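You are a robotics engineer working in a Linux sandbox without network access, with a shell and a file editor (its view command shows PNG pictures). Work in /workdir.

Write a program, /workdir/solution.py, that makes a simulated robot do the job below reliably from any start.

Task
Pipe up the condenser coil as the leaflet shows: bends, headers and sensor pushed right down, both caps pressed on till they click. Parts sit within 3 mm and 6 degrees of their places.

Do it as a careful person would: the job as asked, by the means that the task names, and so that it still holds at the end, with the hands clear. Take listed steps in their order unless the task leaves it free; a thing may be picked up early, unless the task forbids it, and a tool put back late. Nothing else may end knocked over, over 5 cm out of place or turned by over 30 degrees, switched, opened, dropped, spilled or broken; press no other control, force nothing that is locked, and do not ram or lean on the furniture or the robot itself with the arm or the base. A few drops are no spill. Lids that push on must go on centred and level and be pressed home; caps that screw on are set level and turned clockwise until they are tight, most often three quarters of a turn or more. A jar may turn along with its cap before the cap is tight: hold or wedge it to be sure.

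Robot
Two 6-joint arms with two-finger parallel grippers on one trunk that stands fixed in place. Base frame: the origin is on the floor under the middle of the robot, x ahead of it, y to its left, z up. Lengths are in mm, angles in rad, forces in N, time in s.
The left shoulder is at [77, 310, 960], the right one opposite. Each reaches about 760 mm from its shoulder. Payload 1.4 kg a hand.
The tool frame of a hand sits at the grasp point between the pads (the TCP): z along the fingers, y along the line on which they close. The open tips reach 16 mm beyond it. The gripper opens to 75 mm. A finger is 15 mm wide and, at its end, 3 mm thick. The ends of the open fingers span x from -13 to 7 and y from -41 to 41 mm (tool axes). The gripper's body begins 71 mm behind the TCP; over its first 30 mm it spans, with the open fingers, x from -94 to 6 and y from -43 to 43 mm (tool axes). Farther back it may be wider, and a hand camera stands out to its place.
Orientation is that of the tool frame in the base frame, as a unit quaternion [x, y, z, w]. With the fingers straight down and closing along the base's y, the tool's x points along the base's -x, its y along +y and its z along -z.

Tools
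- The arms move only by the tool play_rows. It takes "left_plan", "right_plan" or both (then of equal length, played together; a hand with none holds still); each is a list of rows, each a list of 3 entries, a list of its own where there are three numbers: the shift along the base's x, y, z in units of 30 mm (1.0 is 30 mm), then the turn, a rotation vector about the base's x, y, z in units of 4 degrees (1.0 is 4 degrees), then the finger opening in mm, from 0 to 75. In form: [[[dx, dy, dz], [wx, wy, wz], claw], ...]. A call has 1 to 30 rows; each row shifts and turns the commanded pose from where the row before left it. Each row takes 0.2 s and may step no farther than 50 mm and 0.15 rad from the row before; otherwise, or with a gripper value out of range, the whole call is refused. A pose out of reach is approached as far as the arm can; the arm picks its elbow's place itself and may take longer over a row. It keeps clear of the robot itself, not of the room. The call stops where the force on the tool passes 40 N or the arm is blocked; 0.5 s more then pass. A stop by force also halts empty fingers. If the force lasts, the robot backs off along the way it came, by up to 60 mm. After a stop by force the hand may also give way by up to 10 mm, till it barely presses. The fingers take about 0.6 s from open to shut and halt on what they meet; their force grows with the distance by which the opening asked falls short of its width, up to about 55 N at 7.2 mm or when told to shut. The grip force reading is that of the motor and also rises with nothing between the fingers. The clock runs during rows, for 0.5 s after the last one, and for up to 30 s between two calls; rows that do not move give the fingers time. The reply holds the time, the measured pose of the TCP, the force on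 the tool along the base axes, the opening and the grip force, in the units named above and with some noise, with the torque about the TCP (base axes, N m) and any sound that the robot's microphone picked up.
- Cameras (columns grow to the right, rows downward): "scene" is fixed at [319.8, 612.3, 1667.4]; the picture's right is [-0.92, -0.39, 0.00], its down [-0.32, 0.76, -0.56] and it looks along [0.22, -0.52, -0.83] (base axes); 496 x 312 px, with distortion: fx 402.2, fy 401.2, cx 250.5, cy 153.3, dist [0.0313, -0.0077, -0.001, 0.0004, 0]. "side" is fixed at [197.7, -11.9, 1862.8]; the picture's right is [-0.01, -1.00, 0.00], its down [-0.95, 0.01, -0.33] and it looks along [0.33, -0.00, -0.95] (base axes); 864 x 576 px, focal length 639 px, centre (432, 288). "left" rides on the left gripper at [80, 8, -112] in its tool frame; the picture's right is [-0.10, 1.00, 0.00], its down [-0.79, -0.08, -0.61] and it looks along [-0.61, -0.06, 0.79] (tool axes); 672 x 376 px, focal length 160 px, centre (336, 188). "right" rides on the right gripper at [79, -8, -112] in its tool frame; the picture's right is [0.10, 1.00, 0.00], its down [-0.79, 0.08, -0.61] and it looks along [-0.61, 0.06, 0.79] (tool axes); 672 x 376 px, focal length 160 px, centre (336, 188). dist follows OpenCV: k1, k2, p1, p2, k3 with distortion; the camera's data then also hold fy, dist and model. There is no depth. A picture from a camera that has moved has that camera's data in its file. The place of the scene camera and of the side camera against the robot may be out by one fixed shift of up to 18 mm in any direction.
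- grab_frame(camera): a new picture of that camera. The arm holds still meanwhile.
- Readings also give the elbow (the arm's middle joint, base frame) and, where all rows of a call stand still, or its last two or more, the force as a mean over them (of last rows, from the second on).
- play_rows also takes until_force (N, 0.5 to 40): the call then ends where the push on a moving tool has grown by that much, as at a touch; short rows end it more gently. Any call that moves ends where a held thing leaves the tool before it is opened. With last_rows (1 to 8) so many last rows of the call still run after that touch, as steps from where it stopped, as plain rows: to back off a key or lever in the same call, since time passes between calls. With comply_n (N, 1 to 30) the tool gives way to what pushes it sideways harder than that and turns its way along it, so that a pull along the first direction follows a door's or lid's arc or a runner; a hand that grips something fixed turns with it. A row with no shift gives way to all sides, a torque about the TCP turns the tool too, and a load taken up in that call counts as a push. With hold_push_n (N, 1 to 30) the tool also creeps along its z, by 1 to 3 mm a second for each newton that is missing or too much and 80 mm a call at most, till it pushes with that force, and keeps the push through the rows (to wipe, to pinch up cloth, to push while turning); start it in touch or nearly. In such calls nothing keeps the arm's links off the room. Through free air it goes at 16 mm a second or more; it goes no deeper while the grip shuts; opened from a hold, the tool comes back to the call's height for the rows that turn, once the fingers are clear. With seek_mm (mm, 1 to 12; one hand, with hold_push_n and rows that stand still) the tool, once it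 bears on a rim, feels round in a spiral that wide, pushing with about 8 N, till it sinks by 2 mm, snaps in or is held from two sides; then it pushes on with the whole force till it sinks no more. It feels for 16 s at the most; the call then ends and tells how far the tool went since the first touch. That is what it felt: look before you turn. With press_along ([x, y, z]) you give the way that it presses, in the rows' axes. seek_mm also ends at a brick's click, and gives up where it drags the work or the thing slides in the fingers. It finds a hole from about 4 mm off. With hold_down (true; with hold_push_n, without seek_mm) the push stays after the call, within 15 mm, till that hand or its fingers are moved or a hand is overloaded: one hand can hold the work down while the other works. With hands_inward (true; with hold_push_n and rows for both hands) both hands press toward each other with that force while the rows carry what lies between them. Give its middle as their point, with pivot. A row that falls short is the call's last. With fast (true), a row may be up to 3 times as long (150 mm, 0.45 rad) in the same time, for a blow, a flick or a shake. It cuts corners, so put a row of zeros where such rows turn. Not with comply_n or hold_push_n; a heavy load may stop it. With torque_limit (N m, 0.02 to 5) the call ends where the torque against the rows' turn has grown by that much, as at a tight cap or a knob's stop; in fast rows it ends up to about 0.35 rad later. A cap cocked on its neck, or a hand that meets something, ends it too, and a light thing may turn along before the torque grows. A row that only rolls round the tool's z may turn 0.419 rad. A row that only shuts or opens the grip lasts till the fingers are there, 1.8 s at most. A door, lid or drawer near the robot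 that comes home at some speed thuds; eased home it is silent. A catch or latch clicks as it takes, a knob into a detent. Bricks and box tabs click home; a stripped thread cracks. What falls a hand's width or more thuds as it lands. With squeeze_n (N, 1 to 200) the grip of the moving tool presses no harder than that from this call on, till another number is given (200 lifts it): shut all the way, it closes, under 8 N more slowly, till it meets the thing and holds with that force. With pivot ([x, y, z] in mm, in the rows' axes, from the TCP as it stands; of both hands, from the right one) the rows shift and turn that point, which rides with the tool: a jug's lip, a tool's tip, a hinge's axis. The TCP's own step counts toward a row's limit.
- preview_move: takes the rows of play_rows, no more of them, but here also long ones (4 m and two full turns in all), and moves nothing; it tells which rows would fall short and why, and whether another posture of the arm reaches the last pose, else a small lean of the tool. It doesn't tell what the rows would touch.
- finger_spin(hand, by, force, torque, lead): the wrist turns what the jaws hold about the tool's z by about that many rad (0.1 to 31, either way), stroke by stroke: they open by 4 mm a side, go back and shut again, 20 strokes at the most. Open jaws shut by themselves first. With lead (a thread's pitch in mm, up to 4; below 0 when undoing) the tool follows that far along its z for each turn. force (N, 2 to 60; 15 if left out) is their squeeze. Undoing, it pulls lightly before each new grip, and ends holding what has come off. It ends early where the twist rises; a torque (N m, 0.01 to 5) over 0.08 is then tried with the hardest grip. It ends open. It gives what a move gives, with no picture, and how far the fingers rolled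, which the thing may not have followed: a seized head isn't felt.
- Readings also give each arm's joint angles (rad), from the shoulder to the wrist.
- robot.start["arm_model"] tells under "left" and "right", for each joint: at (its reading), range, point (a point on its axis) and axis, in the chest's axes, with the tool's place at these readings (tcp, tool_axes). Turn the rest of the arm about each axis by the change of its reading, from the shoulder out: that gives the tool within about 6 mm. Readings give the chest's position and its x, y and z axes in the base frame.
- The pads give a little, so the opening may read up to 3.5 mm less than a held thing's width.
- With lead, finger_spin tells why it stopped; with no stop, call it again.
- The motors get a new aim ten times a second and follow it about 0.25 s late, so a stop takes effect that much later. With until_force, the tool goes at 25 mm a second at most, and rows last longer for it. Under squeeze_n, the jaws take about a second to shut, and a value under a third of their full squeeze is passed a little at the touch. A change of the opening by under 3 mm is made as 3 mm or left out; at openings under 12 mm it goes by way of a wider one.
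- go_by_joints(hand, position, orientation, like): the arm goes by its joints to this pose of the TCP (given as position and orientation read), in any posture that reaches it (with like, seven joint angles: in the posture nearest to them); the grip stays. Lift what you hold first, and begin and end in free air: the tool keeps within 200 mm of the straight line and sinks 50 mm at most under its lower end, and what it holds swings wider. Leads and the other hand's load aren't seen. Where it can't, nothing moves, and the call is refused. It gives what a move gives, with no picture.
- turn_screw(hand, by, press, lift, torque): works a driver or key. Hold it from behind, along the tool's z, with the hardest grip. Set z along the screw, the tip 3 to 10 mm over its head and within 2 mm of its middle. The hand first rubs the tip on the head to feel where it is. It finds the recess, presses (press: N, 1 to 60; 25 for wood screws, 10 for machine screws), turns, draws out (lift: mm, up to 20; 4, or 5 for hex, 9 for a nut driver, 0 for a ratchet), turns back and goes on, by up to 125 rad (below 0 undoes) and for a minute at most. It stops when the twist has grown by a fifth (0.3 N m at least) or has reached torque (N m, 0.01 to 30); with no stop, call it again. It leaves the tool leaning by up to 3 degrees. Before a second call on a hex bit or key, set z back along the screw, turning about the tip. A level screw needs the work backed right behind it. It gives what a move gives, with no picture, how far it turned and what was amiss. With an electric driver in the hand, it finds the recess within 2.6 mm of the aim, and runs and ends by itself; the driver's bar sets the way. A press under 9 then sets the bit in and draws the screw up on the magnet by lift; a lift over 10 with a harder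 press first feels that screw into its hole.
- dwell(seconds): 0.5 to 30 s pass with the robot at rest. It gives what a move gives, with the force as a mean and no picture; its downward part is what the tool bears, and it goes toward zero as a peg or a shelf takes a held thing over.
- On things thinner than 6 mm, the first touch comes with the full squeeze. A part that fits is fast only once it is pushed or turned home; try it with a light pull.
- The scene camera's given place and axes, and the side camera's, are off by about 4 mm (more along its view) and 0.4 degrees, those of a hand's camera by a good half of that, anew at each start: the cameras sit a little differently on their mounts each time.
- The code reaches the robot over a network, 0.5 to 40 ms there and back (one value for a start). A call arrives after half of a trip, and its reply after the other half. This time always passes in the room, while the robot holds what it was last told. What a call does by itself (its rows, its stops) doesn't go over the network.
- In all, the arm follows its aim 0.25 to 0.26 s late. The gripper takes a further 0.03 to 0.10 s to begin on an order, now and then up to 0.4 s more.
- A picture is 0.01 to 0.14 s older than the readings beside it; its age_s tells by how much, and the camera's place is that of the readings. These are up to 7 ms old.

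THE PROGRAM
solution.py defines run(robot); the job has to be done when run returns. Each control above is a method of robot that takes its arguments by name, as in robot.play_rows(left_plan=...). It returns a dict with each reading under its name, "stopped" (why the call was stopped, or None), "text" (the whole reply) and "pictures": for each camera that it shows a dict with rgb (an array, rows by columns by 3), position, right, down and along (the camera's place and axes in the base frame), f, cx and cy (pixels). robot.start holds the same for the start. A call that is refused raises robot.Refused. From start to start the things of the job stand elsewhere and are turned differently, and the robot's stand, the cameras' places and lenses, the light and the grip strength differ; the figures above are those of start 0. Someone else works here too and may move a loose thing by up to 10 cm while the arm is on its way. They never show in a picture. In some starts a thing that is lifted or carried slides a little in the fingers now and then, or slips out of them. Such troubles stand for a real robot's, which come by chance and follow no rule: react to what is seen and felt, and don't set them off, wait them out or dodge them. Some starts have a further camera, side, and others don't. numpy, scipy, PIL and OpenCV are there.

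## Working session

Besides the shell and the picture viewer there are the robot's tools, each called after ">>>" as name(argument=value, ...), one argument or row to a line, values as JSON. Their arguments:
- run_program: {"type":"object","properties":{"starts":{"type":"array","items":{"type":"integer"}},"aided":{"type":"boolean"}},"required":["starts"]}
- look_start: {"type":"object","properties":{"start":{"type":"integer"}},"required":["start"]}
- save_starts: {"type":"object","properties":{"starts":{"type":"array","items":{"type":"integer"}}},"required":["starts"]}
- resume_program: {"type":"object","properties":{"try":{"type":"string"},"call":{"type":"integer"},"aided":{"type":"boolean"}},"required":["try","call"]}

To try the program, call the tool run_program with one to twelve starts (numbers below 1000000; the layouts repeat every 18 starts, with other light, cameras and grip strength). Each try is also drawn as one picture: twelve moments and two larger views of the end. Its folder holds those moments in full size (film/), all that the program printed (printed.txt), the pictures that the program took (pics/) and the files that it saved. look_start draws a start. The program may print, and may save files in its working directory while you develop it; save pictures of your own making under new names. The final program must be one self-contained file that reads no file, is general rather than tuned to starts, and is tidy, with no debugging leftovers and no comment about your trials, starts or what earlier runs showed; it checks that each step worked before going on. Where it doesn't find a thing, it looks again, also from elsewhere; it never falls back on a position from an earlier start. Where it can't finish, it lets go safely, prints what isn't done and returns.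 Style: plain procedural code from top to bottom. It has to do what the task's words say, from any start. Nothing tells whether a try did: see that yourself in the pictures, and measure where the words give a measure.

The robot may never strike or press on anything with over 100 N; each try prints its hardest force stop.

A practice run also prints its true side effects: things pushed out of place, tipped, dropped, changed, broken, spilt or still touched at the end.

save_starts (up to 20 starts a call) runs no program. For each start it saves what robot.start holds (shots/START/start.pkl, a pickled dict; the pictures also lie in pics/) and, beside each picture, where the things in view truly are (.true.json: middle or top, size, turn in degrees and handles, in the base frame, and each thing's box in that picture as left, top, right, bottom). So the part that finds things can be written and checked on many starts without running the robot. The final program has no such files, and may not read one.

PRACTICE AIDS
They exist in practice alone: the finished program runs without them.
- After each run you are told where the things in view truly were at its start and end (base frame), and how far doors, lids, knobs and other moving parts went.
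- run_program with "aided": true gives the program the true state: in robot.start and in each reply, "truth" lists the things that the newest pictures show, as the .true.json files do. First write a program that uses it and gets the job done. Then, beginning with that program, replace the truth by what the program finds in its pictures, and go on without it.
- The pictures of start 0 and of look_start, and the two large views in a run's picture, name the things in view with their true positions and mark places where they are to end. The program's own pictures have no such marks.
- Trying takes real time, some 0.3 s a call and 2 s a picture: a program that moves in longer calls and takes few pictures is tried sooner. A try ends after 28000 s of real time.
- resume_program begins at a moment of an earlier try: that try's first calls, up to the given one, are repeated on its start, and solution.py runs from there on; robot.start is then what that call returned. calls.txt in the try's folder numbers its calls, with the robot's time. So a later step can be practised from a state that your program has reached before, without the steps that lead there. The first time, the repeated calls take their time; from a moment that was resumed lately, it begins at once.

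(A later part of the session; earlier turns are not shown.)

>>> run_program(
  starts=[612,615,616,617,619,624,626,613,620,627],
)

```text
start 612: the program ran to its end; ended at 1456 s after 472 calls; force stops 0; side effects: none; picture: runs/054_start612/film.png
truly, at the start (base frame, mm): copper coil bend middle [491.0, 237.0, 761.0], turned -173.0 degrees; copper coil bend middle [496.0, 159.0, 766.0], turned -7.0 degrees; copper coil bend middle [491.0, 118.0, 766.0], turned -7.0 degrees; copper coil bend middle [486.0, 76.0, 766.0], turned -7.0 degrees; copper coil bend middle [481.0, 34.0, 766.0], turned -7.0 degrees; copper coil bend middle [475.0, -7.0, 766.0], turned -7.0 degrees; copper coil bend middle [470.0, -49.0, 766.0], turned -7.0 degrees; copper coil bend middle [465.0, -91.0, 766.0], turned -7.0 degrees; copper coil bend middle [460.0, -132.0, 766.0], turned -7.0 degrees; copper coil bend middle [455.0, -174.0, 766.0], turned -7.0 degrees; inlet header middle [676.0, 309.0, 793.0], turned 4.0 degrees; outlet header middle [655.0, -204.0, 793.0], turned 0.0 degrees; yellow coil sensor middle [515.0, -306.0, 767.0], turned -168.0 degrees; red header cap middle [538.0, 388.0, 749.0], turned -148.0 degrees; blue header cap middle [776.0, -257.0, 749.0], turned -102.0 degrees; bend holder block middle [478.0, 14.0, 747.0], turned -97.0 degrees
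truly, at the end (base frame, mm): copper coil bend middle [688.0, 136.0, 862.0], turned -90.0 degrees; copper coil bend middle [655.0, 117.0, 862.0], turned 90.0 degrees; copper coil bend middle [622.0, 135.0, 862.0], turned 90.0 degrees; copper coil bend middle [639.0, 183.0, 862.0], turned -31.0 degrees; copper coil bend middle [638.0, 31.0, 862.0], turned -31.0 degrees; copper coil bend middle [672.0, -83.0, 862.0], turned 30.0 degrees; copper coil bend middle [672.0, 69.0, 862.0], turned 29.0 degrees; copper coil bend middle [622.0, -16.0, 862.0], turned -89.0 degrees; copper coil bend middle [655.0, -36.0, 862.0], turned -90.0 degrees; copper coil bend middle [688.0, -17.0, 862.0], turned -91.0 degrees; inlet header middle [688.0, 117.0, 889.0], turned -90.0 degrees; outlet header middle [622.0, 3.0, 889.0], turned 90.0 degrees; yellow coil sensor middle [685.0, -117.0, 862.0], turned -136.0 degrees; red header cap middle [688.0, 117.0, 931.0], turned -148.0 degrees; blue header cap middle [622.0, 3.0, 931.0], turned -77.0 degrees; sensor holder block middle [620.0, -295.0, 747.0], turned -90.0 degrees
all parts are seated

start 615: the program ran to its end; ended at 2146 s after 703 calls; force stops 0; side effects: none; picture: runs/054_start615/film.png
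truly, at the start (base frame, mm): copper coil bend middle [482.0, 182.0, 761.0], turned 100.0 degrees; copper coil bend middle [482.0, 87.0, 766.0], turned 3.0 degrees; copper coil bend middle [485.0, 46.0, 766.0], turned 3.0 degrees; copper coil bend middle [487.0, 4.0, 766.0], turned 3.0 degrees; copper coil bend middle [490.0, -38.0, 766.0], turned 3.0 degrees; copper coil bend middle [492.0, -80.0, 766.0], turned 3.0 degrees; copper coil bend middle [495.0, -122.0, 766.0], turned 3.0 degrees; copper coil bend middle [497.0, -164.0, 766.0], turned 3.0 degrees; copper coil bend middle [500.0, -206.0, 766.0], turned 3.0 degrees; copper coil bend middle [502.0, -248.0, 766.0], turned 3.0 degrees; inlet header middle [708.0, 255.0, 793.0], turned -20.0 degrees; outlet header middle [683.0, -265.0, 793.0], turned 9.0 degrees; yellow coil sensor middle [486.0, -394.0, 767.0], turned -92.0 degrees; red header cap middle [561.0, 242.0, 749.0], turned -120.0 degrees; blue header cap middle [765.0, -412.0, 749.0], turned -10.0 degrees
truly, at the end (base frame, mm): copper coil bend middle [655.0, 66.0, 862.0], turned -90.0 degrees; copper coil bend middle [688.0, 86.0, 862.0], turned 90.0 degrees; copper coil bend middle [622.0, 86.0, 862.0], turned 91.0 degrees; copper coil bend middle [639.0, 133.0, 862.0], turned -30.0 degrees; copper coil bend middle [639.0, -19.0, 862.0], turned -30.0 degrees; copper coil bend middle [672.0, -133.0, 862.0], turned 30.0 degrees; copper coil bend middle [671.0, 19.0, 862.0], turned 30.0 degrees; copper coil bend middle [622.0, -67.0, 862.0], turned -90.0 degrees; copper coil bend middle [655.0, -86.0, 862.0], turned -90.0 degrees; copper coil bend middle [688.0, -66.0, 862.0], turned -90.0 degrees; inlet header middle [728.0, 245.0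, 762.0], turned -48.0 degrees; outlet header middle [622.0, -48.0, 889.0], turned 90.0 degrees; yellow coil sensor middle [685.0, -167.0, 862.0], turned -62.0 degrees; red header cap middle [561.0, 242.0, 749.0], turned -120.0 degrees; blue header cap middle [622.0, -48.0, 931.0], turned -9.0 degrees; sensor holder block middle [620.0, -345.0, 747.0], turned -90.0 degrees
inlet header: the part is not in the hand
inlet header: the part is out of reach
inlet header: the part is out of reach
inlet header: the part is out of reach
not done: step 11 (inlet header), step 13 (red cap)

start 616: the program ran to its end; ended at 1388 s after 453 calls; force stops 0; side effects: none; picture: runs/054_start616/film.png
truly, at the start (base frame, mm): copper coil bend middle [501.0, 285.0, 766.0], turned 0.0 degrees; copper coil bend middle [501.0, 243.0, 766.0], turned 0.0 degrees; copper coil bend middle [501.0, 201.0, 766.0], turned 0.0 degrees; copper coil bend middle [501.0, 159.0, 766.0], turned 0.0 degrees; copper coil bend middle [501.0, 117.0, 766.0], turned 0.0 degrees; copper coil bend middle [501.0, 75.0, 766.0], turned 0.0 degrees; copper coil bend middle [501.0, 33.0, 766.0], turned 0.0 degrees; copper coil bend middle [501.0, -9.0, 766.0], turned 0.0 degrees; copper coil bend middle [501.0, -51.0, 766.0], turned 0.0 degrees; copper coil bend middle [503.0, -181.0, 761.0], turned -30.0 degrees; inlet header middle [740.0, 392.0, 793.0], turned 6.0 degrees; outlet header middle [656.0, -160.0, 793.0], turned -8.0 degrees; yellow coil sensor middle [535.0, -276.0, 767.0], turned -15.0 degrees; red header cap middle [428.0, 318.0, 749.0], turned -30.0 degrees; blue header cap middle [757.0, -277.0, 749.0], turned -136.0 degrees
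truly, at the end (base frame, mm): copper coil bend middle [688.0, 185.0, 862.0], turned 89.0 degrees; copper coil bend middle [688.0, 33.0, 862.0], turned 90.0 degrees; copper coil bend middle [655.0, 167.0, 862.0], turned 90.0 degrees; copper coil bend middle [655.0, 14.0, 862.0], turned 90.0 degrees; copper coil bend middle [622.0, 186.0, 862.0], turned 90.0 degrees; copper coil bend middle [622.0, 33.0, 862.0], turned 90.0 degrees; copper coil bend middle [638.0, 233.0, 862.0], turned -31.0 degrees; copper coil bend middle [672.0, 119.0, 862.0], turned 30.0 degrees; copper coil bend middle [639.0, 81.0, 862.0], turned -30.0 degrees; copper coil bend middle [672.0, -33.0, 862.0], turned 30.0 degrees; inlet header middle [688.0, 167.0, 889.0], turned 90.0 degrees; outlet header middle [622.0, 52.0, 889.0], turned 90.0 degrees; yellow coil sensor middle [685.0, -67.0, 862.0], turned 16.0 degrees; red header cap middle [688.0, 167.0, 931.0], turned -31.0 degrees; blue header cap middle [622.0, 52.0, 931.0], turned -129.0 degrees; sensor holder block middle [620.0, -245.0, 747.0], turned -90.0 degrees
all parts are seated

start 617: the program ran to its end; ended at 1617 s after 522 calls; force stops 0; side effects: none; picture: runs/054_start617/film.png
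truly, at the start (base frame, mm): copper coil bend middle [471.0, 221.0, 766.0], turned 2.0 degrees; copper coil bend middle [473.0, 179.0, 766.0], turned 2.0 degrees; copper coil bend middle [475.0, 137.0, 766.0], turned 2.0 degrees; copper coil bend middle [476.0, 95.0, 766.0], turned 2.0 degrees; copper coil bend middle [478.0, 54.0, 766.0], turned 2.0 degrees; copper coil bend middle [480.0, 12.0, 766.0], turned 2.0 degrees; copper coil bend middle [482.0, -30.0, 766.0], turned 2.0 degrees; copper coil bend middle [484.0, -72.0, 766.0], turned 2.0 degrees; copper coil bend middle [485.0, -114.0, 766.0], turned 2.0 degrees; copper coil bend middle [487.0, -156.0, 766.0], turned 2.0 degrees; inlet header middle [611.0, 305.0, 793.0], turned 12.0 degrees; outlet header middle [614.0, -259.0, 793.0], turned 2.0 degrees; yellow coil sensor middle [456.0, -242.0, 767.0], turned 98.0 degrees; red header cap middle [782.0, 357.0, 749.0], turned 95.0 degrees; blue header cap middle [770.0, -311.0, 749.0], turned -45.0 degrees; bend holder block middle [479.0, 33.0, 747.0], turned -88.0 degrees
truly, at the end (base frame, mm): copper coil bend middle [688.0, 86.0, 862.0], turned 90.0 degrees; copper coil bend middle [655.0, 67.0, 862.0], turned 90.0 degrees; copper coil bend middle [622.0, 86.0, 862.0], turned 90.0 degrees; copper coil bend middle [639.0, 133.0, 862.0], turned -29.0 degrees; copper coil bend middle [639.0, -19.0, 862.0], turned -29.0 degrees; copper coil bend middle [672.0, -133.0, 862.0], turned 29.0 degrees; copper coil bend middle [672.0, 19.0, 862.0], turned 30.0 degrees; copper coil bend middle [622.0, -66.0, 862.0], turned -90.0 degrees; copper coil bend middle [655.0, -85.0, 862.0], turned -90.0 degrees; copper coil bend middle [688.0, -67.0, 862.0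], turned -91.0 degrees; inlet header middle [688.0, 67.0, 889.0], turned -90.0 degrees; outlet header middle [622.0, -47.0, 889.0], turned 90.0 degrees; yellow coil sensor middle [685.0, -167.0, 862.0], turned 128.0 degrees; red header cap middle [688.0, 67.0, 931.0], turned 82.0 degrees; blue header cap middle [622.0, -47.0, 931.0], turned -58.0 degrees; header holder block middle [605.0, 304.0, 747.0], turned -78.0 degrees
all parts are seated

start 619: the program ran to its end; ended at 1608 s after 519 calls; force stops 0; side effects: none; picture: runs/054_start619/film.png
truly, at the start (base frame, mm): copper coil bend middle [483.0, 156.0, 766.0], turned 5.0 degrees; copper coil bend middle [487.0, 114.0, 766.0], turned 5.0 degrees; copper coil bend middle [490.0, 72.0, 766.0], turned 5.0 degrees; copper coil bend middle [494.0, 30.0, 766.0], turned 5.0 degrees; copper coil bend middle [497.0, -12.0, 766.0], turned 5.0 degrees; copper coil bend middle [501.0, -53.0, 766.0], turned 5.0 degrees; copper coil bend middle [504.0, -95.0, 766.0], turned 5.0 degrees; copper coil bend middle [507.0, -137.0, 766.0], turned 5.0 degrees; copper coil bend middle [511.0, -179.0, 766.0], turned 5.0 degrees; copper coil bend middle [514.0, -221.0, 766.0], turned 5.0 degrees; inlet header middle [599.0, 346.0, 793.0], turned 24.0 degrees; outlet header middle [742.0, -208.0, 793.0], turned -4.0 degrees; yellow coil sensor middle [555.0, -335.0, 767.0], turned 177.0 degrees; red header cap middle [780.0, 398.0, 749.0], turned -163.0 degrees; blue header cap middle [741.0, -276.0, 749.0], turned -52.0 degrees; bend holder block middle [499.0, -32.0, 747.0], turned -85.0 degrees
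truly, at the end (base frame, mm): copper coil bend middle [688.0, 136.0, 862.0], turned 90.0 degrees; copper coil bend middle [655.0, 117.0, 862.0], turned 90.0 degrees; copper coil bend middle [622.0, 136.0, 862.0], turned 90.0 degrees; copper coil bend middle [638.0, 184.0, 862.0], turned -30.0 degrees; copper coil bend middle [638.0, 31.0, 862.0], turned -29.0 degrees; copper coil bend middle [671.0, -83.0, 862.0], turned 29.0 degrees; copper coil bend middle [672.0, 69.0, 862.0], turned 30.0 degrees; copper coil bend middle [622.0, -17.0, 862.0], turned -89.0 degrees; copper coil bend middle [655.0, -35.0, 862.0], turned 91.0 degrees; copper coil bend middle [688.0, -16.0, 862.0], turned -90.0 degrees; inlet header middle [688.0, 117.0, 889.0], turned -90.0 degrees; outlet header middle [622.0, 2.0, 889.0], turned -90.0 degrees; yellow coil sensor middle [685.0, -117.0, 862.0], turned -165.0 degrees; red header cap middle [688.0, 117.0, 931.0], turned -179.0 degrees; blue header cap middle [622.0, 2.0, 931.0], turned -22.0 degrees; header holder block middle [597.0, 345.0, 747.0], turned -66.0 degrees
all parts are seated

start 624: the program ran to its end; ended at 1420 s after 474 calls; force stops 0; side effects: none; picture: runs/054_start624/film.png
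truly, at the start (base frame, mm): copper coil bend middle [357.0, 200.0, 761.0], turned -110.0 degrees; copper coil bend middle [475.0, 197.0, 766.0], turned 0.0 degrees; copper coil bend middle [475.0, 155.0, 766.0], turned 0.0 degrees; copper coil bend middle [475.0, 113.0, 766.0], turned 0.0 degrees; copper coil bend middle [475.0, 71.0, 766.0], turned 0.0 degrees; copper coil bend middle [475.0, 29.0, 766.0], turned 0.0 degrees; copper coil bend middle [475.0, -13.0, 766.0], turned 0.0 degrees; copper coil bend middle [475.0, -55.0, 766.0], turned 0.0 degrees; copper coil bend middle [475.0, -97.0, 766.0], turned 0.0 degrees; copper coil bend middle [475.0, -248.0, 761.0], turned -28.0 degrees; inlet header middle [644.0, 346.0, 793.0], turned -26.0 degrees; outlet header middle [637.0, -224.0, 793.0], turned -2.0 degrees; yellow coil sensor middle [640.0, -319.0, 767.0], turned 88.0 degrees; red header cap middle [506.0, 346.0, 749.0], turned 167.0 degrees; blue header cap middle [787.0, -323.0, 749.0], turned 49.0 degrees
truly, at the end (base frame, mm): copper coil bend middle [638.0, 135.0, 862.0], turned -90.0 degrees; copper coil bend middle [605.0, 117.0, 862.0], turned 90.0 degrees; copper coil bend middle [605.0, -36.0, 862.0], turned 90.0 degrees; copper coil bend middle [572.0, 135.0, 862.0], turned -90.0 degrees; copper coil bend middle [589.0, 184.0, 862.0], turned -30.0 degrees; copper coil bend middle [589.0, 31.0, 862.0], turned -30.0 degrees; copper coil bend middle [621.0, -84.0, 862.0], turned 30.0 degrees; copper coil bend middle [622.0, 69.0, 862.0], turned 29.0 degrees; copper coil bend middle [572.0, -16.0, 862.0], turned -90.0 degrees; copper coil bend middle [638.0, -16.0, 862.0], turned -90.0 degrees; inlet header middle [638.0, 117.0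, 889.0], turned -90.0 degrees; outlet header middle [572.0, 2.0, 889.0], turned 90.0 degrees; yellow coil sensor middle [635.0, -117.0, 862.0], turned 132.0 degrees; red header cap middle [638.0, 117.0, 931.0], turned 135.0 degrees; blue header cap middle [572.0, 2.0, 931.0], turned 79.0 degrees; sensor holder block middle [570.0, -295.0, 747.0], turned -90.0 degrees
all parts are seated

start 626: the program ran to its end; ended at 1781 s after 575 calls; force stops 0; side effects: none; picture: runs/054_start626/film.png
truly, at the start (base frame, mm): copper coil bend middle [491.0, 319.0, 766.0], turned -2.0 degrees; copper coil bend middle [489.0, 277.0, 766.0], turned -2.0 degrees; copper coil bend middle [488.0, 235.0, 766.0], turned -2.0 degrees; copper coil bend middle [486.0, 193.0, 766.0], turned -2.0 degrees; copper coil bend middle [484.0, 151.0, 766.0], turned -2.0 degrees; copper coil bend middle [482.0, 110.0, 766.0], turned -2.0 degrees; copper coil bend middle [481.0, 68.0, 766.0], turned -2.0 degrees; copper coil bend middle [479.0, 26.0, 766.0], turned -2.0 degrees; copper coil bend middle [477.0, -16.0, 766.0], turned -2.0 degrees; copper coil bend middle [472.0, -112.0, 761.0], turned 176.0 degrees; inlet header middle [678.0, 357.0, 793.0], turned 7.0 degrees; outlet header middle [679.0, -170.0, 793.0], turned -6.0 degrees; yellow coil sensor middle [477.0, -313.0, 767.0], turned -86.0 degrees; red header cap middle [797.0, 432.0, 749.0], turned 105.0 degrees; blue header cap middle [786.0, -268.0, 749.0], turned -160.0 degrees
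truly, at the end (base frame, mm): copper coil bend middle [688.0, 186.0, 862.0], turned -90.0 degrees; copper coil bend middle [655.0, 166.0, 862.0], turned 90.0 degrees; copper coil bend middle [688.0, 33.0, 862.0], turned 90.0 degrees; copper coil bend middle [622.0, 186.0, 862.0], turned 90.0 degrees; copper coil bend middle [622.0, 34.0, 862.0], turned 90.0 degrees; copper coil bend middle [639.0, 234.0, 862.0], turned -30.0 degrees; copper coil bend middle [672.0, 119.0, 862.0], turned 30.0 degrees; copper coil bend middle [639.0, 81.0, 862.0], turned -30.0 degrees; copper coil bend middle [672.0, -33.0, 862.0], turned 29.0 degrees; copper coil bend middle [655.0, 14.0, 862.0], turned 90.0 degrees; inlet header middle [688.0, 167.0, 889.0], turned 90.0 degrees; outlet header middle [622.0, 52.0, 889.0], turned 90.0 degrees; yellow coil sensor middle [685.0, -67.0, 862.0], turned -54.0 degrees; red header cap middle [688.0, 167.0, 931.0], turned 121.0 degrees; blue header cap middle [622.0, 52.0, 931.0], turned 175.0 degrees; bend holder block middle [482.0, 130.0, 747.0], turned -92.0 degrees
all parts are seated

start 613: the program ran to its end; ended at 1264 s after 413 calls; force stops 0; side effects: none; picture: runs/054_start613/film.png
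truly, at the start (base frame, mm): copper coil bend middle [464.0, 195.0, 766.0], turned -2.0 degrees; copper coil bend middle [462.0, 153.0, 766.0], turned -2.0 degrees; copper coil bend middle [461.0, 111.0, 766.0], turned -2.0 degrees; copper coil bend middle [460.0, 69.0, 766.0], turned -2.0 degrees; copper coil bend middle [459.0, 27.0, 766.0], turned -2.0 degrees; copper coil bend middle [458.0, -15.0, 766.0], turned -2.0 degrees; copper coil bend middle [457.0, -57.0, 766.0], turned -2.0 degrees; copper coil bend middle [455.0, -99.0, 766.0], turned -2.0 degrees; copper coil bend middle [454.0, -141.0, 766.0], turned -2.0 degrees; copper coil bend middle [422.0, -255.0, 761.0], turned 59.0 degrees; inlet header middle [629.0, 277.0, 793.0], turned -27.0 degrees; outlet header middle [643.0, -254.0, 793.0], turned 2.0 degrees; yellow coil sensor middle [513.0, -315.0, 767.0], turned -144.0 degrees; red header cap middle [726.0, 407.0, 749.0], turned 99.0 degrees; blue header cap middle [575.0, -410.0, 749.0], turned 81.0 degrees; bend holder block middle [458.0, 6.0, 747.0], turned -92.0 degrees
truly, at the end (base frame, mm): copper coil bend middle [638.0, 86.0, 862.0], turned 90.0 degrees; copper coil bend middle [605.0, 67.0, 862.0], turned 90.0 degrees; copper coil bend middle [572.0, 86.0, 862.0], turned -90.0 degrees; copper coil bend middle [588.0, 133.0, 862.0], turned -31.0 degrees; copper coil bend middle [589.0, -19.0, 862.0], turned -30.0 degrees; copper coil bend middle [622.0, -133.0, 862.0], turned 29.0 degrees; copper coil bend middle [621.0, 19.0, 862.0], turned 30.0 degrees; copper coil bend middle [572.0, -66.0, 862.0], turned -90.0 degrees; copper coil bend middle [605.0, -86.0, 862.0], turned -90.0 degrees; copper coil bend middle [638.0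, -67.0, 862.0], turned 90.0 degrees; inlet header middle [638.0, 67.0, 889.0], turned -90.0 degrees; outlet header middle [572.0, -48.0, 889.0], turned 90.0 degrees; yellow coil sensor middle [635.0, -167.0, 862.0], turned -116.0 degrees; red header cap middle [638.0, 67.0, 931.0], turned 55.0 degrees; blue header cap middle [572.0, -48.0, 931.0], turned 110.0 degrees; sensor holder block middle [570.0, -345.0, 747.0], turned -90.0 degrees
all parts are seated

start 620: the program ran to its end; ended at 1404 s after 454 calls; force stops 0; side effects: none; picture: runs/054_start620/film.png
truly, at the start (base frame, mm): copper coil bend middle [500.0, 173.0, 766.0], turned -4.0 degrees; copper coil bend middle [497.0, 131.0, 766.0], turned -4.0 degrees; copper coil bend middle [494.0, 89.0, 766.0], turned -4.0 degrees; copper coil bend middle [492.0, 47.0, 766.0], turned -4.0 degrees; copper coil bend middle [489.0, 5.0, 766.0], turned -4.0 degrees; copper coil bend middle [486.0, -37.0, 766.0], turned -4.0 degrees; copper coil bend middle [483.0, -79.0, 766.0], turned -4.0 degrees; copper coil bend middle [481.0, -121.0, 766.0], turned -4.0 degrees; copper coil bend middle [478.0, -163.0, 766.0], turned -4.0 degrees; copper coil bend middle [475.0, -204.0, 766.0], turned -4.0 degrees; inlet header middle [774.0, 341.0, 793.0], turned -15.0 degrees; outlet header middle [677.0, -211.0, 793.0], turned -1.0 degrees; yellow coil sensor middle [567.0, -277.0, 767.0], turned 10.0 degrees; red header cap middle [605.0, 312.0, 749.0], turned 125.0 degrees; blue header cap middle [710.0, -333.0, 749.0], turned -111.0 degrees; bend holder block middle [487.0, -16.0, 747.0], turned -94.0 degrees
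truly, at the end (base frame, mm): copper coil bend middle [688.0, 135.0, 862.0], turned 90.0 degrees; copper coil bend middle [655.0, 116.0, 862.0], turned 90.0 degrees; copper coil bend middle [622.0, 136.0, 862.0], turned 89.0 degrees; copper coil bend middle [638.0, 183.0, 862.0], turned -30.0 degrees; copper coil bend middle [639.0, 31.0, 862.0], turned -30.0 degrees; copper coil bend middle [672.0, -83.0, 862.0], turned 30.0 degrees; copper coil bend middle [672.0, 69.0, 862.0], turned 30.0 degrees; copper coil bend middle [622.0, -16.0, 862.0], turned -90.0 degrees; copper coil bend middle [655.0, -35.0, 862.0], turned -90.0 degrees; copper coil bend middle [688.0, -16.0, 862.0], turned -90.0 degrees; inlet header middle [688.0, 117.0, 889.0], turned -90.0 degrees; outlet header middle [622.0, 2.0, 889.0], turned 90.0 degrees; yellow coil sensor middle [685.0, -117.0, 862.0], turned 42.0 degrees; red header cap middle [688.0, 117.0, 931.0], turned 110.0 degrees; blue header cap middle [622.0, 2.0, 931.0], turned -80.0 degrees; sensor holder block middle [620.0, -295.0, 747.0], turned -90.0 degrees
all parts are seated

start 627: the program ran to its end; ended at 1565 s after 515 calls; force stops 0; side effects: none; picture: runs/054_start627/film.png
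truly, at the start (base frame, mm): copper coil bend middle [523.0, 290.0, 766.0], turned -12.0 degrees; copper coil bend middle [515.0, 249.0, 766.0], turned -12.0 degrees; copper coil bend middle [506.0, 208.0, 766.0], turned -12.0 degrees; copper coil bend middle [497.0, 167.0, 766.0], turned -12.0 degrees; copper coil bend middle [489.0, 126.0, 766.0], turned -12.0 degrees; copper coil bend middle [480.0, 85.0, 766.0], turned -12.0 degrees; copper coil bend middle [471.0, 44.0, 766.0], turned -12.0 degrees; copper coil bend middle [463.0, 3.0, 766.0], turned -12.0 degrees; copper coil bend middle [454.0, -38.0, 766.0], turned -12.0 degrees; copper coil bend middle [478.0, -153.0, 761.0], turned 136.0 degrees; inlet header middle [688.0, 376.0, 793.0], turned -6.0 degrees; outlet header middle [690.0, -159.0, 793.0], turned -1.0 degrees; yellow coil sensor middle [635.0, -380.0, 767.0], turned -5.0 degrees; red header cap middle [522.0, 416.0, 749.0], turned 66.0 degrees; blue header cap middle [706.0, -257.0, 749.0], turned 103.0 degrees
truly, at the end (base frame, mm): copper coil bend middle [688.0, 186.0, 862.0], turned -90.0 degrees; copper coil bend middle [688.0, 34.0, 862.0], turned 90.0 degrees; copper coil bend middle [655.0, 166.0, 862.0], turned 91.0 degrees; copper coil bend middle [655.0, 14.0, 862.0], turned 90.0 degrees; copper coil bend middle [622.0, 186.0, 862.0], turned 90.0 degrees; copper coil bend middle [638.0, 234.0, 862.0], turned -30.0 degrees; copper coil bend middle [672.0, 119.0, 862.0], turned 31.0 degrees; copper coil bend middle [638.0, 81.0, 862.0], turned -30.0 degrees; copper coil bend middle [672.0, -34.0, 862.0], turned 29.0 degrees; copper coil bend middle [622.0, 34.0, 862.0], turned 90.0 degrees; inlet header middle [688.0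, 167.0, 889.0], turned -90.0 degrees; outlet header middle [622.0, 52.0, 889.0], turned 90.0 degrees; yellow coil sensor middle [685.0, -67.0, 862.0], turned 23.0 degrees; red header cap middle [688.0, 167.0, 931.0], turned 54.0 degrees; blue header cap middle [622.0, 52.0, 931.0], turned 134.0 degrees; bend holder block middle [484.0, 105.0, 747.0], turned -102.0 degrees
all parts are seated
```

View /workdir/runs/054_start615/film.png

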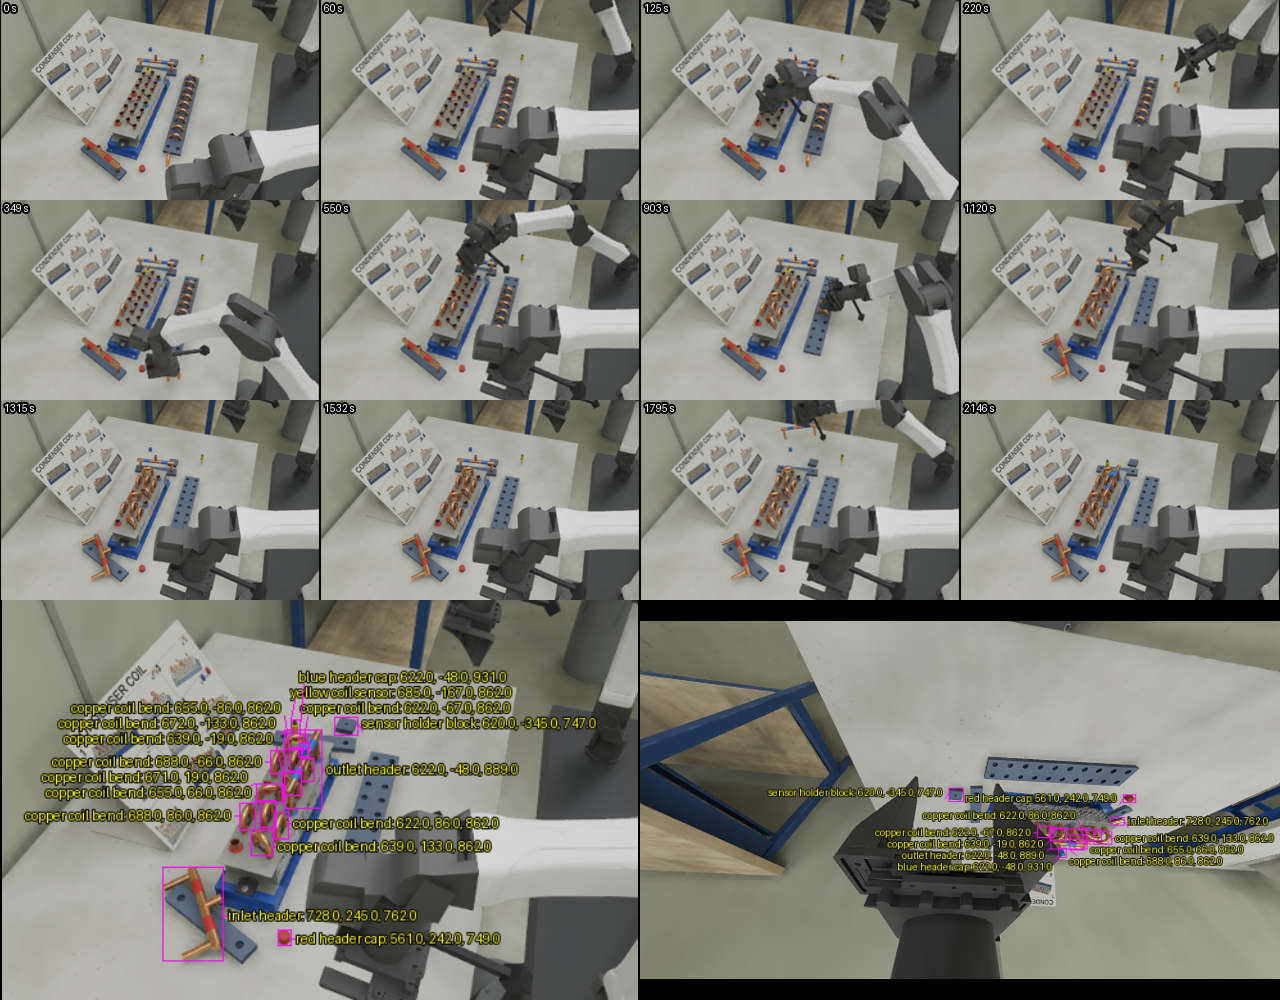

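```bash
cd /workdir && md5sum solution.py && ls runs/054_start615 runs/054_start615/film && cat runs/054_start615/printed.txt && wc -l runs/054_start615/calls.txt && ls runs/054_start615/pics | wc -l && wc -l p/*.py
```

```text
f33066136c483da5d577cf001c1f9791  solution.py
runs/054_start615:
calls.txt
film
film.png
pics
printed.txt
solution.py

runs/054_start615/film:
00_0s.png
01_60s.png
02_125s.png
03_220s.png
04_349s.png
05_550s.png
06_903s.png
07_1120s.png
08_1315s.png
09_1532s.png
10_1795s.png
11_2146s.png
inlet header: the part is not in the hand
inlet header: the part is out of reach
inlet header: the part is out of reach
inlet header: the part is out of reach
not done: step 11 (inlet header), step 13 (red cap)
703 runs/054_start615/calls.txt
558
    85 p/a_head.py
    89 p/b_shapes.py
   203 p/c_vision.py
   249 p/d_arm.py
   211 p/e_move.py
   331 p/f_survey.py
   229 p/g_grasp.py
   373 p/h_work.py
   101 p/i_rake.py
   167 p/k_job.py
   112 p/x1.py
     2 p/x10.py
    20 p/x11.py
     1 p/x11a.py
    27 p/x12.py
    23 p/x13.py
    21 p/x2.py
    52 p/x3.py
    58 p/x4.py
    21 p/x5.py
    65 p/x6.py
    10 p/x7.py
    12 p/x8.py
    33 p/x9.py
     1 p/x9a.py
    19 p/x_dev.py
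    25 p/x_lib.py
  2540 total
```

```bash
cd /workdir && awk 'NR>=300 && NR<=400' runs/054_start615/calls.txt | cut -c1-220; ls runs/054_start615/pics | grep png | sed -n 120,220p | tr '\n' ' '
```

```text
300 908.3 s grab_frame
301 909.5 s play_rows
302 915.9 s play_rows
303 921.0 s play_rows
304 921.0 s grab_frame
305 926.3 s play_rows
306 926.3 s grab_frame
307 930.9 s play_rows
308 930.9 s grab_frame
309 936.6 s play_rows
310 941.3 s play_rows
311 945.3 s play_rows
312 945.3 s grab_frame
313 946.7 s play_rows
314 952.6 s play_rows
315 952.6 s grab_frame
316 958.8 s play_rows
317 963.1 s play_rows
318 963.1 s grab_frame
319 969.6 s play_rows
320 973.6 s play_rows
321 973.6 s grab_frame
322 979.2 s play_rows
323 979.2 s grab_frame
324 980.4 s play_rows
325 986.8 s play_rows
326 991.7 s play_rows
327 991.8 s grab_frame
328 997.4 s play_rows
329 997.4 s grab_frame
330 1002.0 s play_rows
331 1005.9 s play_rows
332 1006.0 s grab_frame
333 1010.1 s play_rows
334 1010.1 s grab_frame
335 1016.2 s play_rows
336 1020.9 s play_rows
337 1024.9 s play_rows
338 1024.9 s grab_frame
339 1026.4 s play_rows
340 1032.4 s play_rows
341 1032.4 s grab_frame
342 1037.7 s play_rows
343 1042.7 s play_rows
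344 1042.8 s grab_frame
345 1048.9 s play_rows
346 1048.9 s grab_frame
347 1054.5 s play_rows
348 1054.6 s grab_frame
349 1055.8 s play_rows
350 1062.2 s play_rows
351 1066.9 s play_rows
352 1070.2 s play_rows
353 1076.8 s play_rows
354 1078.0 s play_rows
355 1084.3 s play_rows
356 1085.7 s play_rows
357 1088.5 s play_rows
358 1088.5 s grab_frame
359 1091.1 s play_rows
360 1091.2 s grab_frame
361 1095.6 s play_rows
362 1095.7 s grab_frame
363 1102.4 s play_rows
364 1102.4 s grab_frame
365 1106.5 s play_rows
366 1106.5 s grab_frame
367 1110.1 s play_rows
368 1110.2 s grab_frame
369 1113.5 s play_rows
370 1113.5 s grab_frame
371 1116.1 s play_rows
372 1120.5 s play_rows
373 1120.5 s grab_frame
374 1125.1 s play_rows
375 1125.2 s grab_frame
376 1132.1 s play_rows
377 1132.1 s grab_frame
378 1136.7 s play_rows
379 1136.7 s grab_frame
380 1140.5 s play_rows
381 1140.5 s grab_frame
382 1143.8 s play_rows
383 1143.8 s grab_frame
384 1146.3 s play_rows
385 1146.3 s grab_frame
386 1146.4 s grab_frame
387 1162.7 s play_rows
388 1162.7 s grab_frame
389 1166.4 s play_rows
390 1166.4 s grab_frame
391 1169.5 s play_rows
392 1169.5 s grab_frame
393 1172.6 s play_rows
394 1172.6 s grab_frame
395 1175.8 s play_rows
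396 1179.3 s play_rows
397 1179.4 s grab_frame
398 1183.0 s play_rows
399 1183.0 s grab_frame
400 1186.1 s play_rows
359_left.png 363_left.png 366_right.png 369_right.png 371_right.png 375_right.png 377_right.png 381_right.png 383_right.png 387_right.png 390_right.png 393_left.png 395_left.png 397_left.png 408_left.png 410_left.png 412_left.png 414_left.png 416_left.png 418_left.png 420_left.png 424_right.png 426_right.png 428_right.png 430_right.png 432_right.png 434_right.png 436_scene.png 437_side.png 439_left.png 441_left.png 443_left.png 445_left.png 448_right.png 450_right.png 452_right.png 454_right.png 456_scene.png 457_side.png 459_left.png 461_left.png 463_left.png 468_left.png 470_left.png 472_left.png 474_left.png 476_left.png 478_left.png 481_right.png 483_right.png 485_right.png 487_right.png 489_right.png 491_right.png 493_scene.png 494_side.png 496_left.png 498_left.png 500_left.png 502_left.png 505_right.png 507_right.png 509_right.png 511_right.png 513_scene.png 514_side.png 516_left.png 518_left.png 520_left.png 524_left.png 526_left.png 529_left.png 531_left.png 533_left.png 535_left.png 538_right.png 540_right.png 542_right.png 544_right.png 546_right.png 548_right.png 550_scene.png 551_side.png 553_left.png 555_left.png 557_left.png 559_left.png 562_right.png 564_right.png 566_right.png 568_right.png 570_scene.png 571_side.png 573_left.png 575_left.png 577_left.png 581_left.png 583_left.png 585_left.png 587_left.png 590_left.png 
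```

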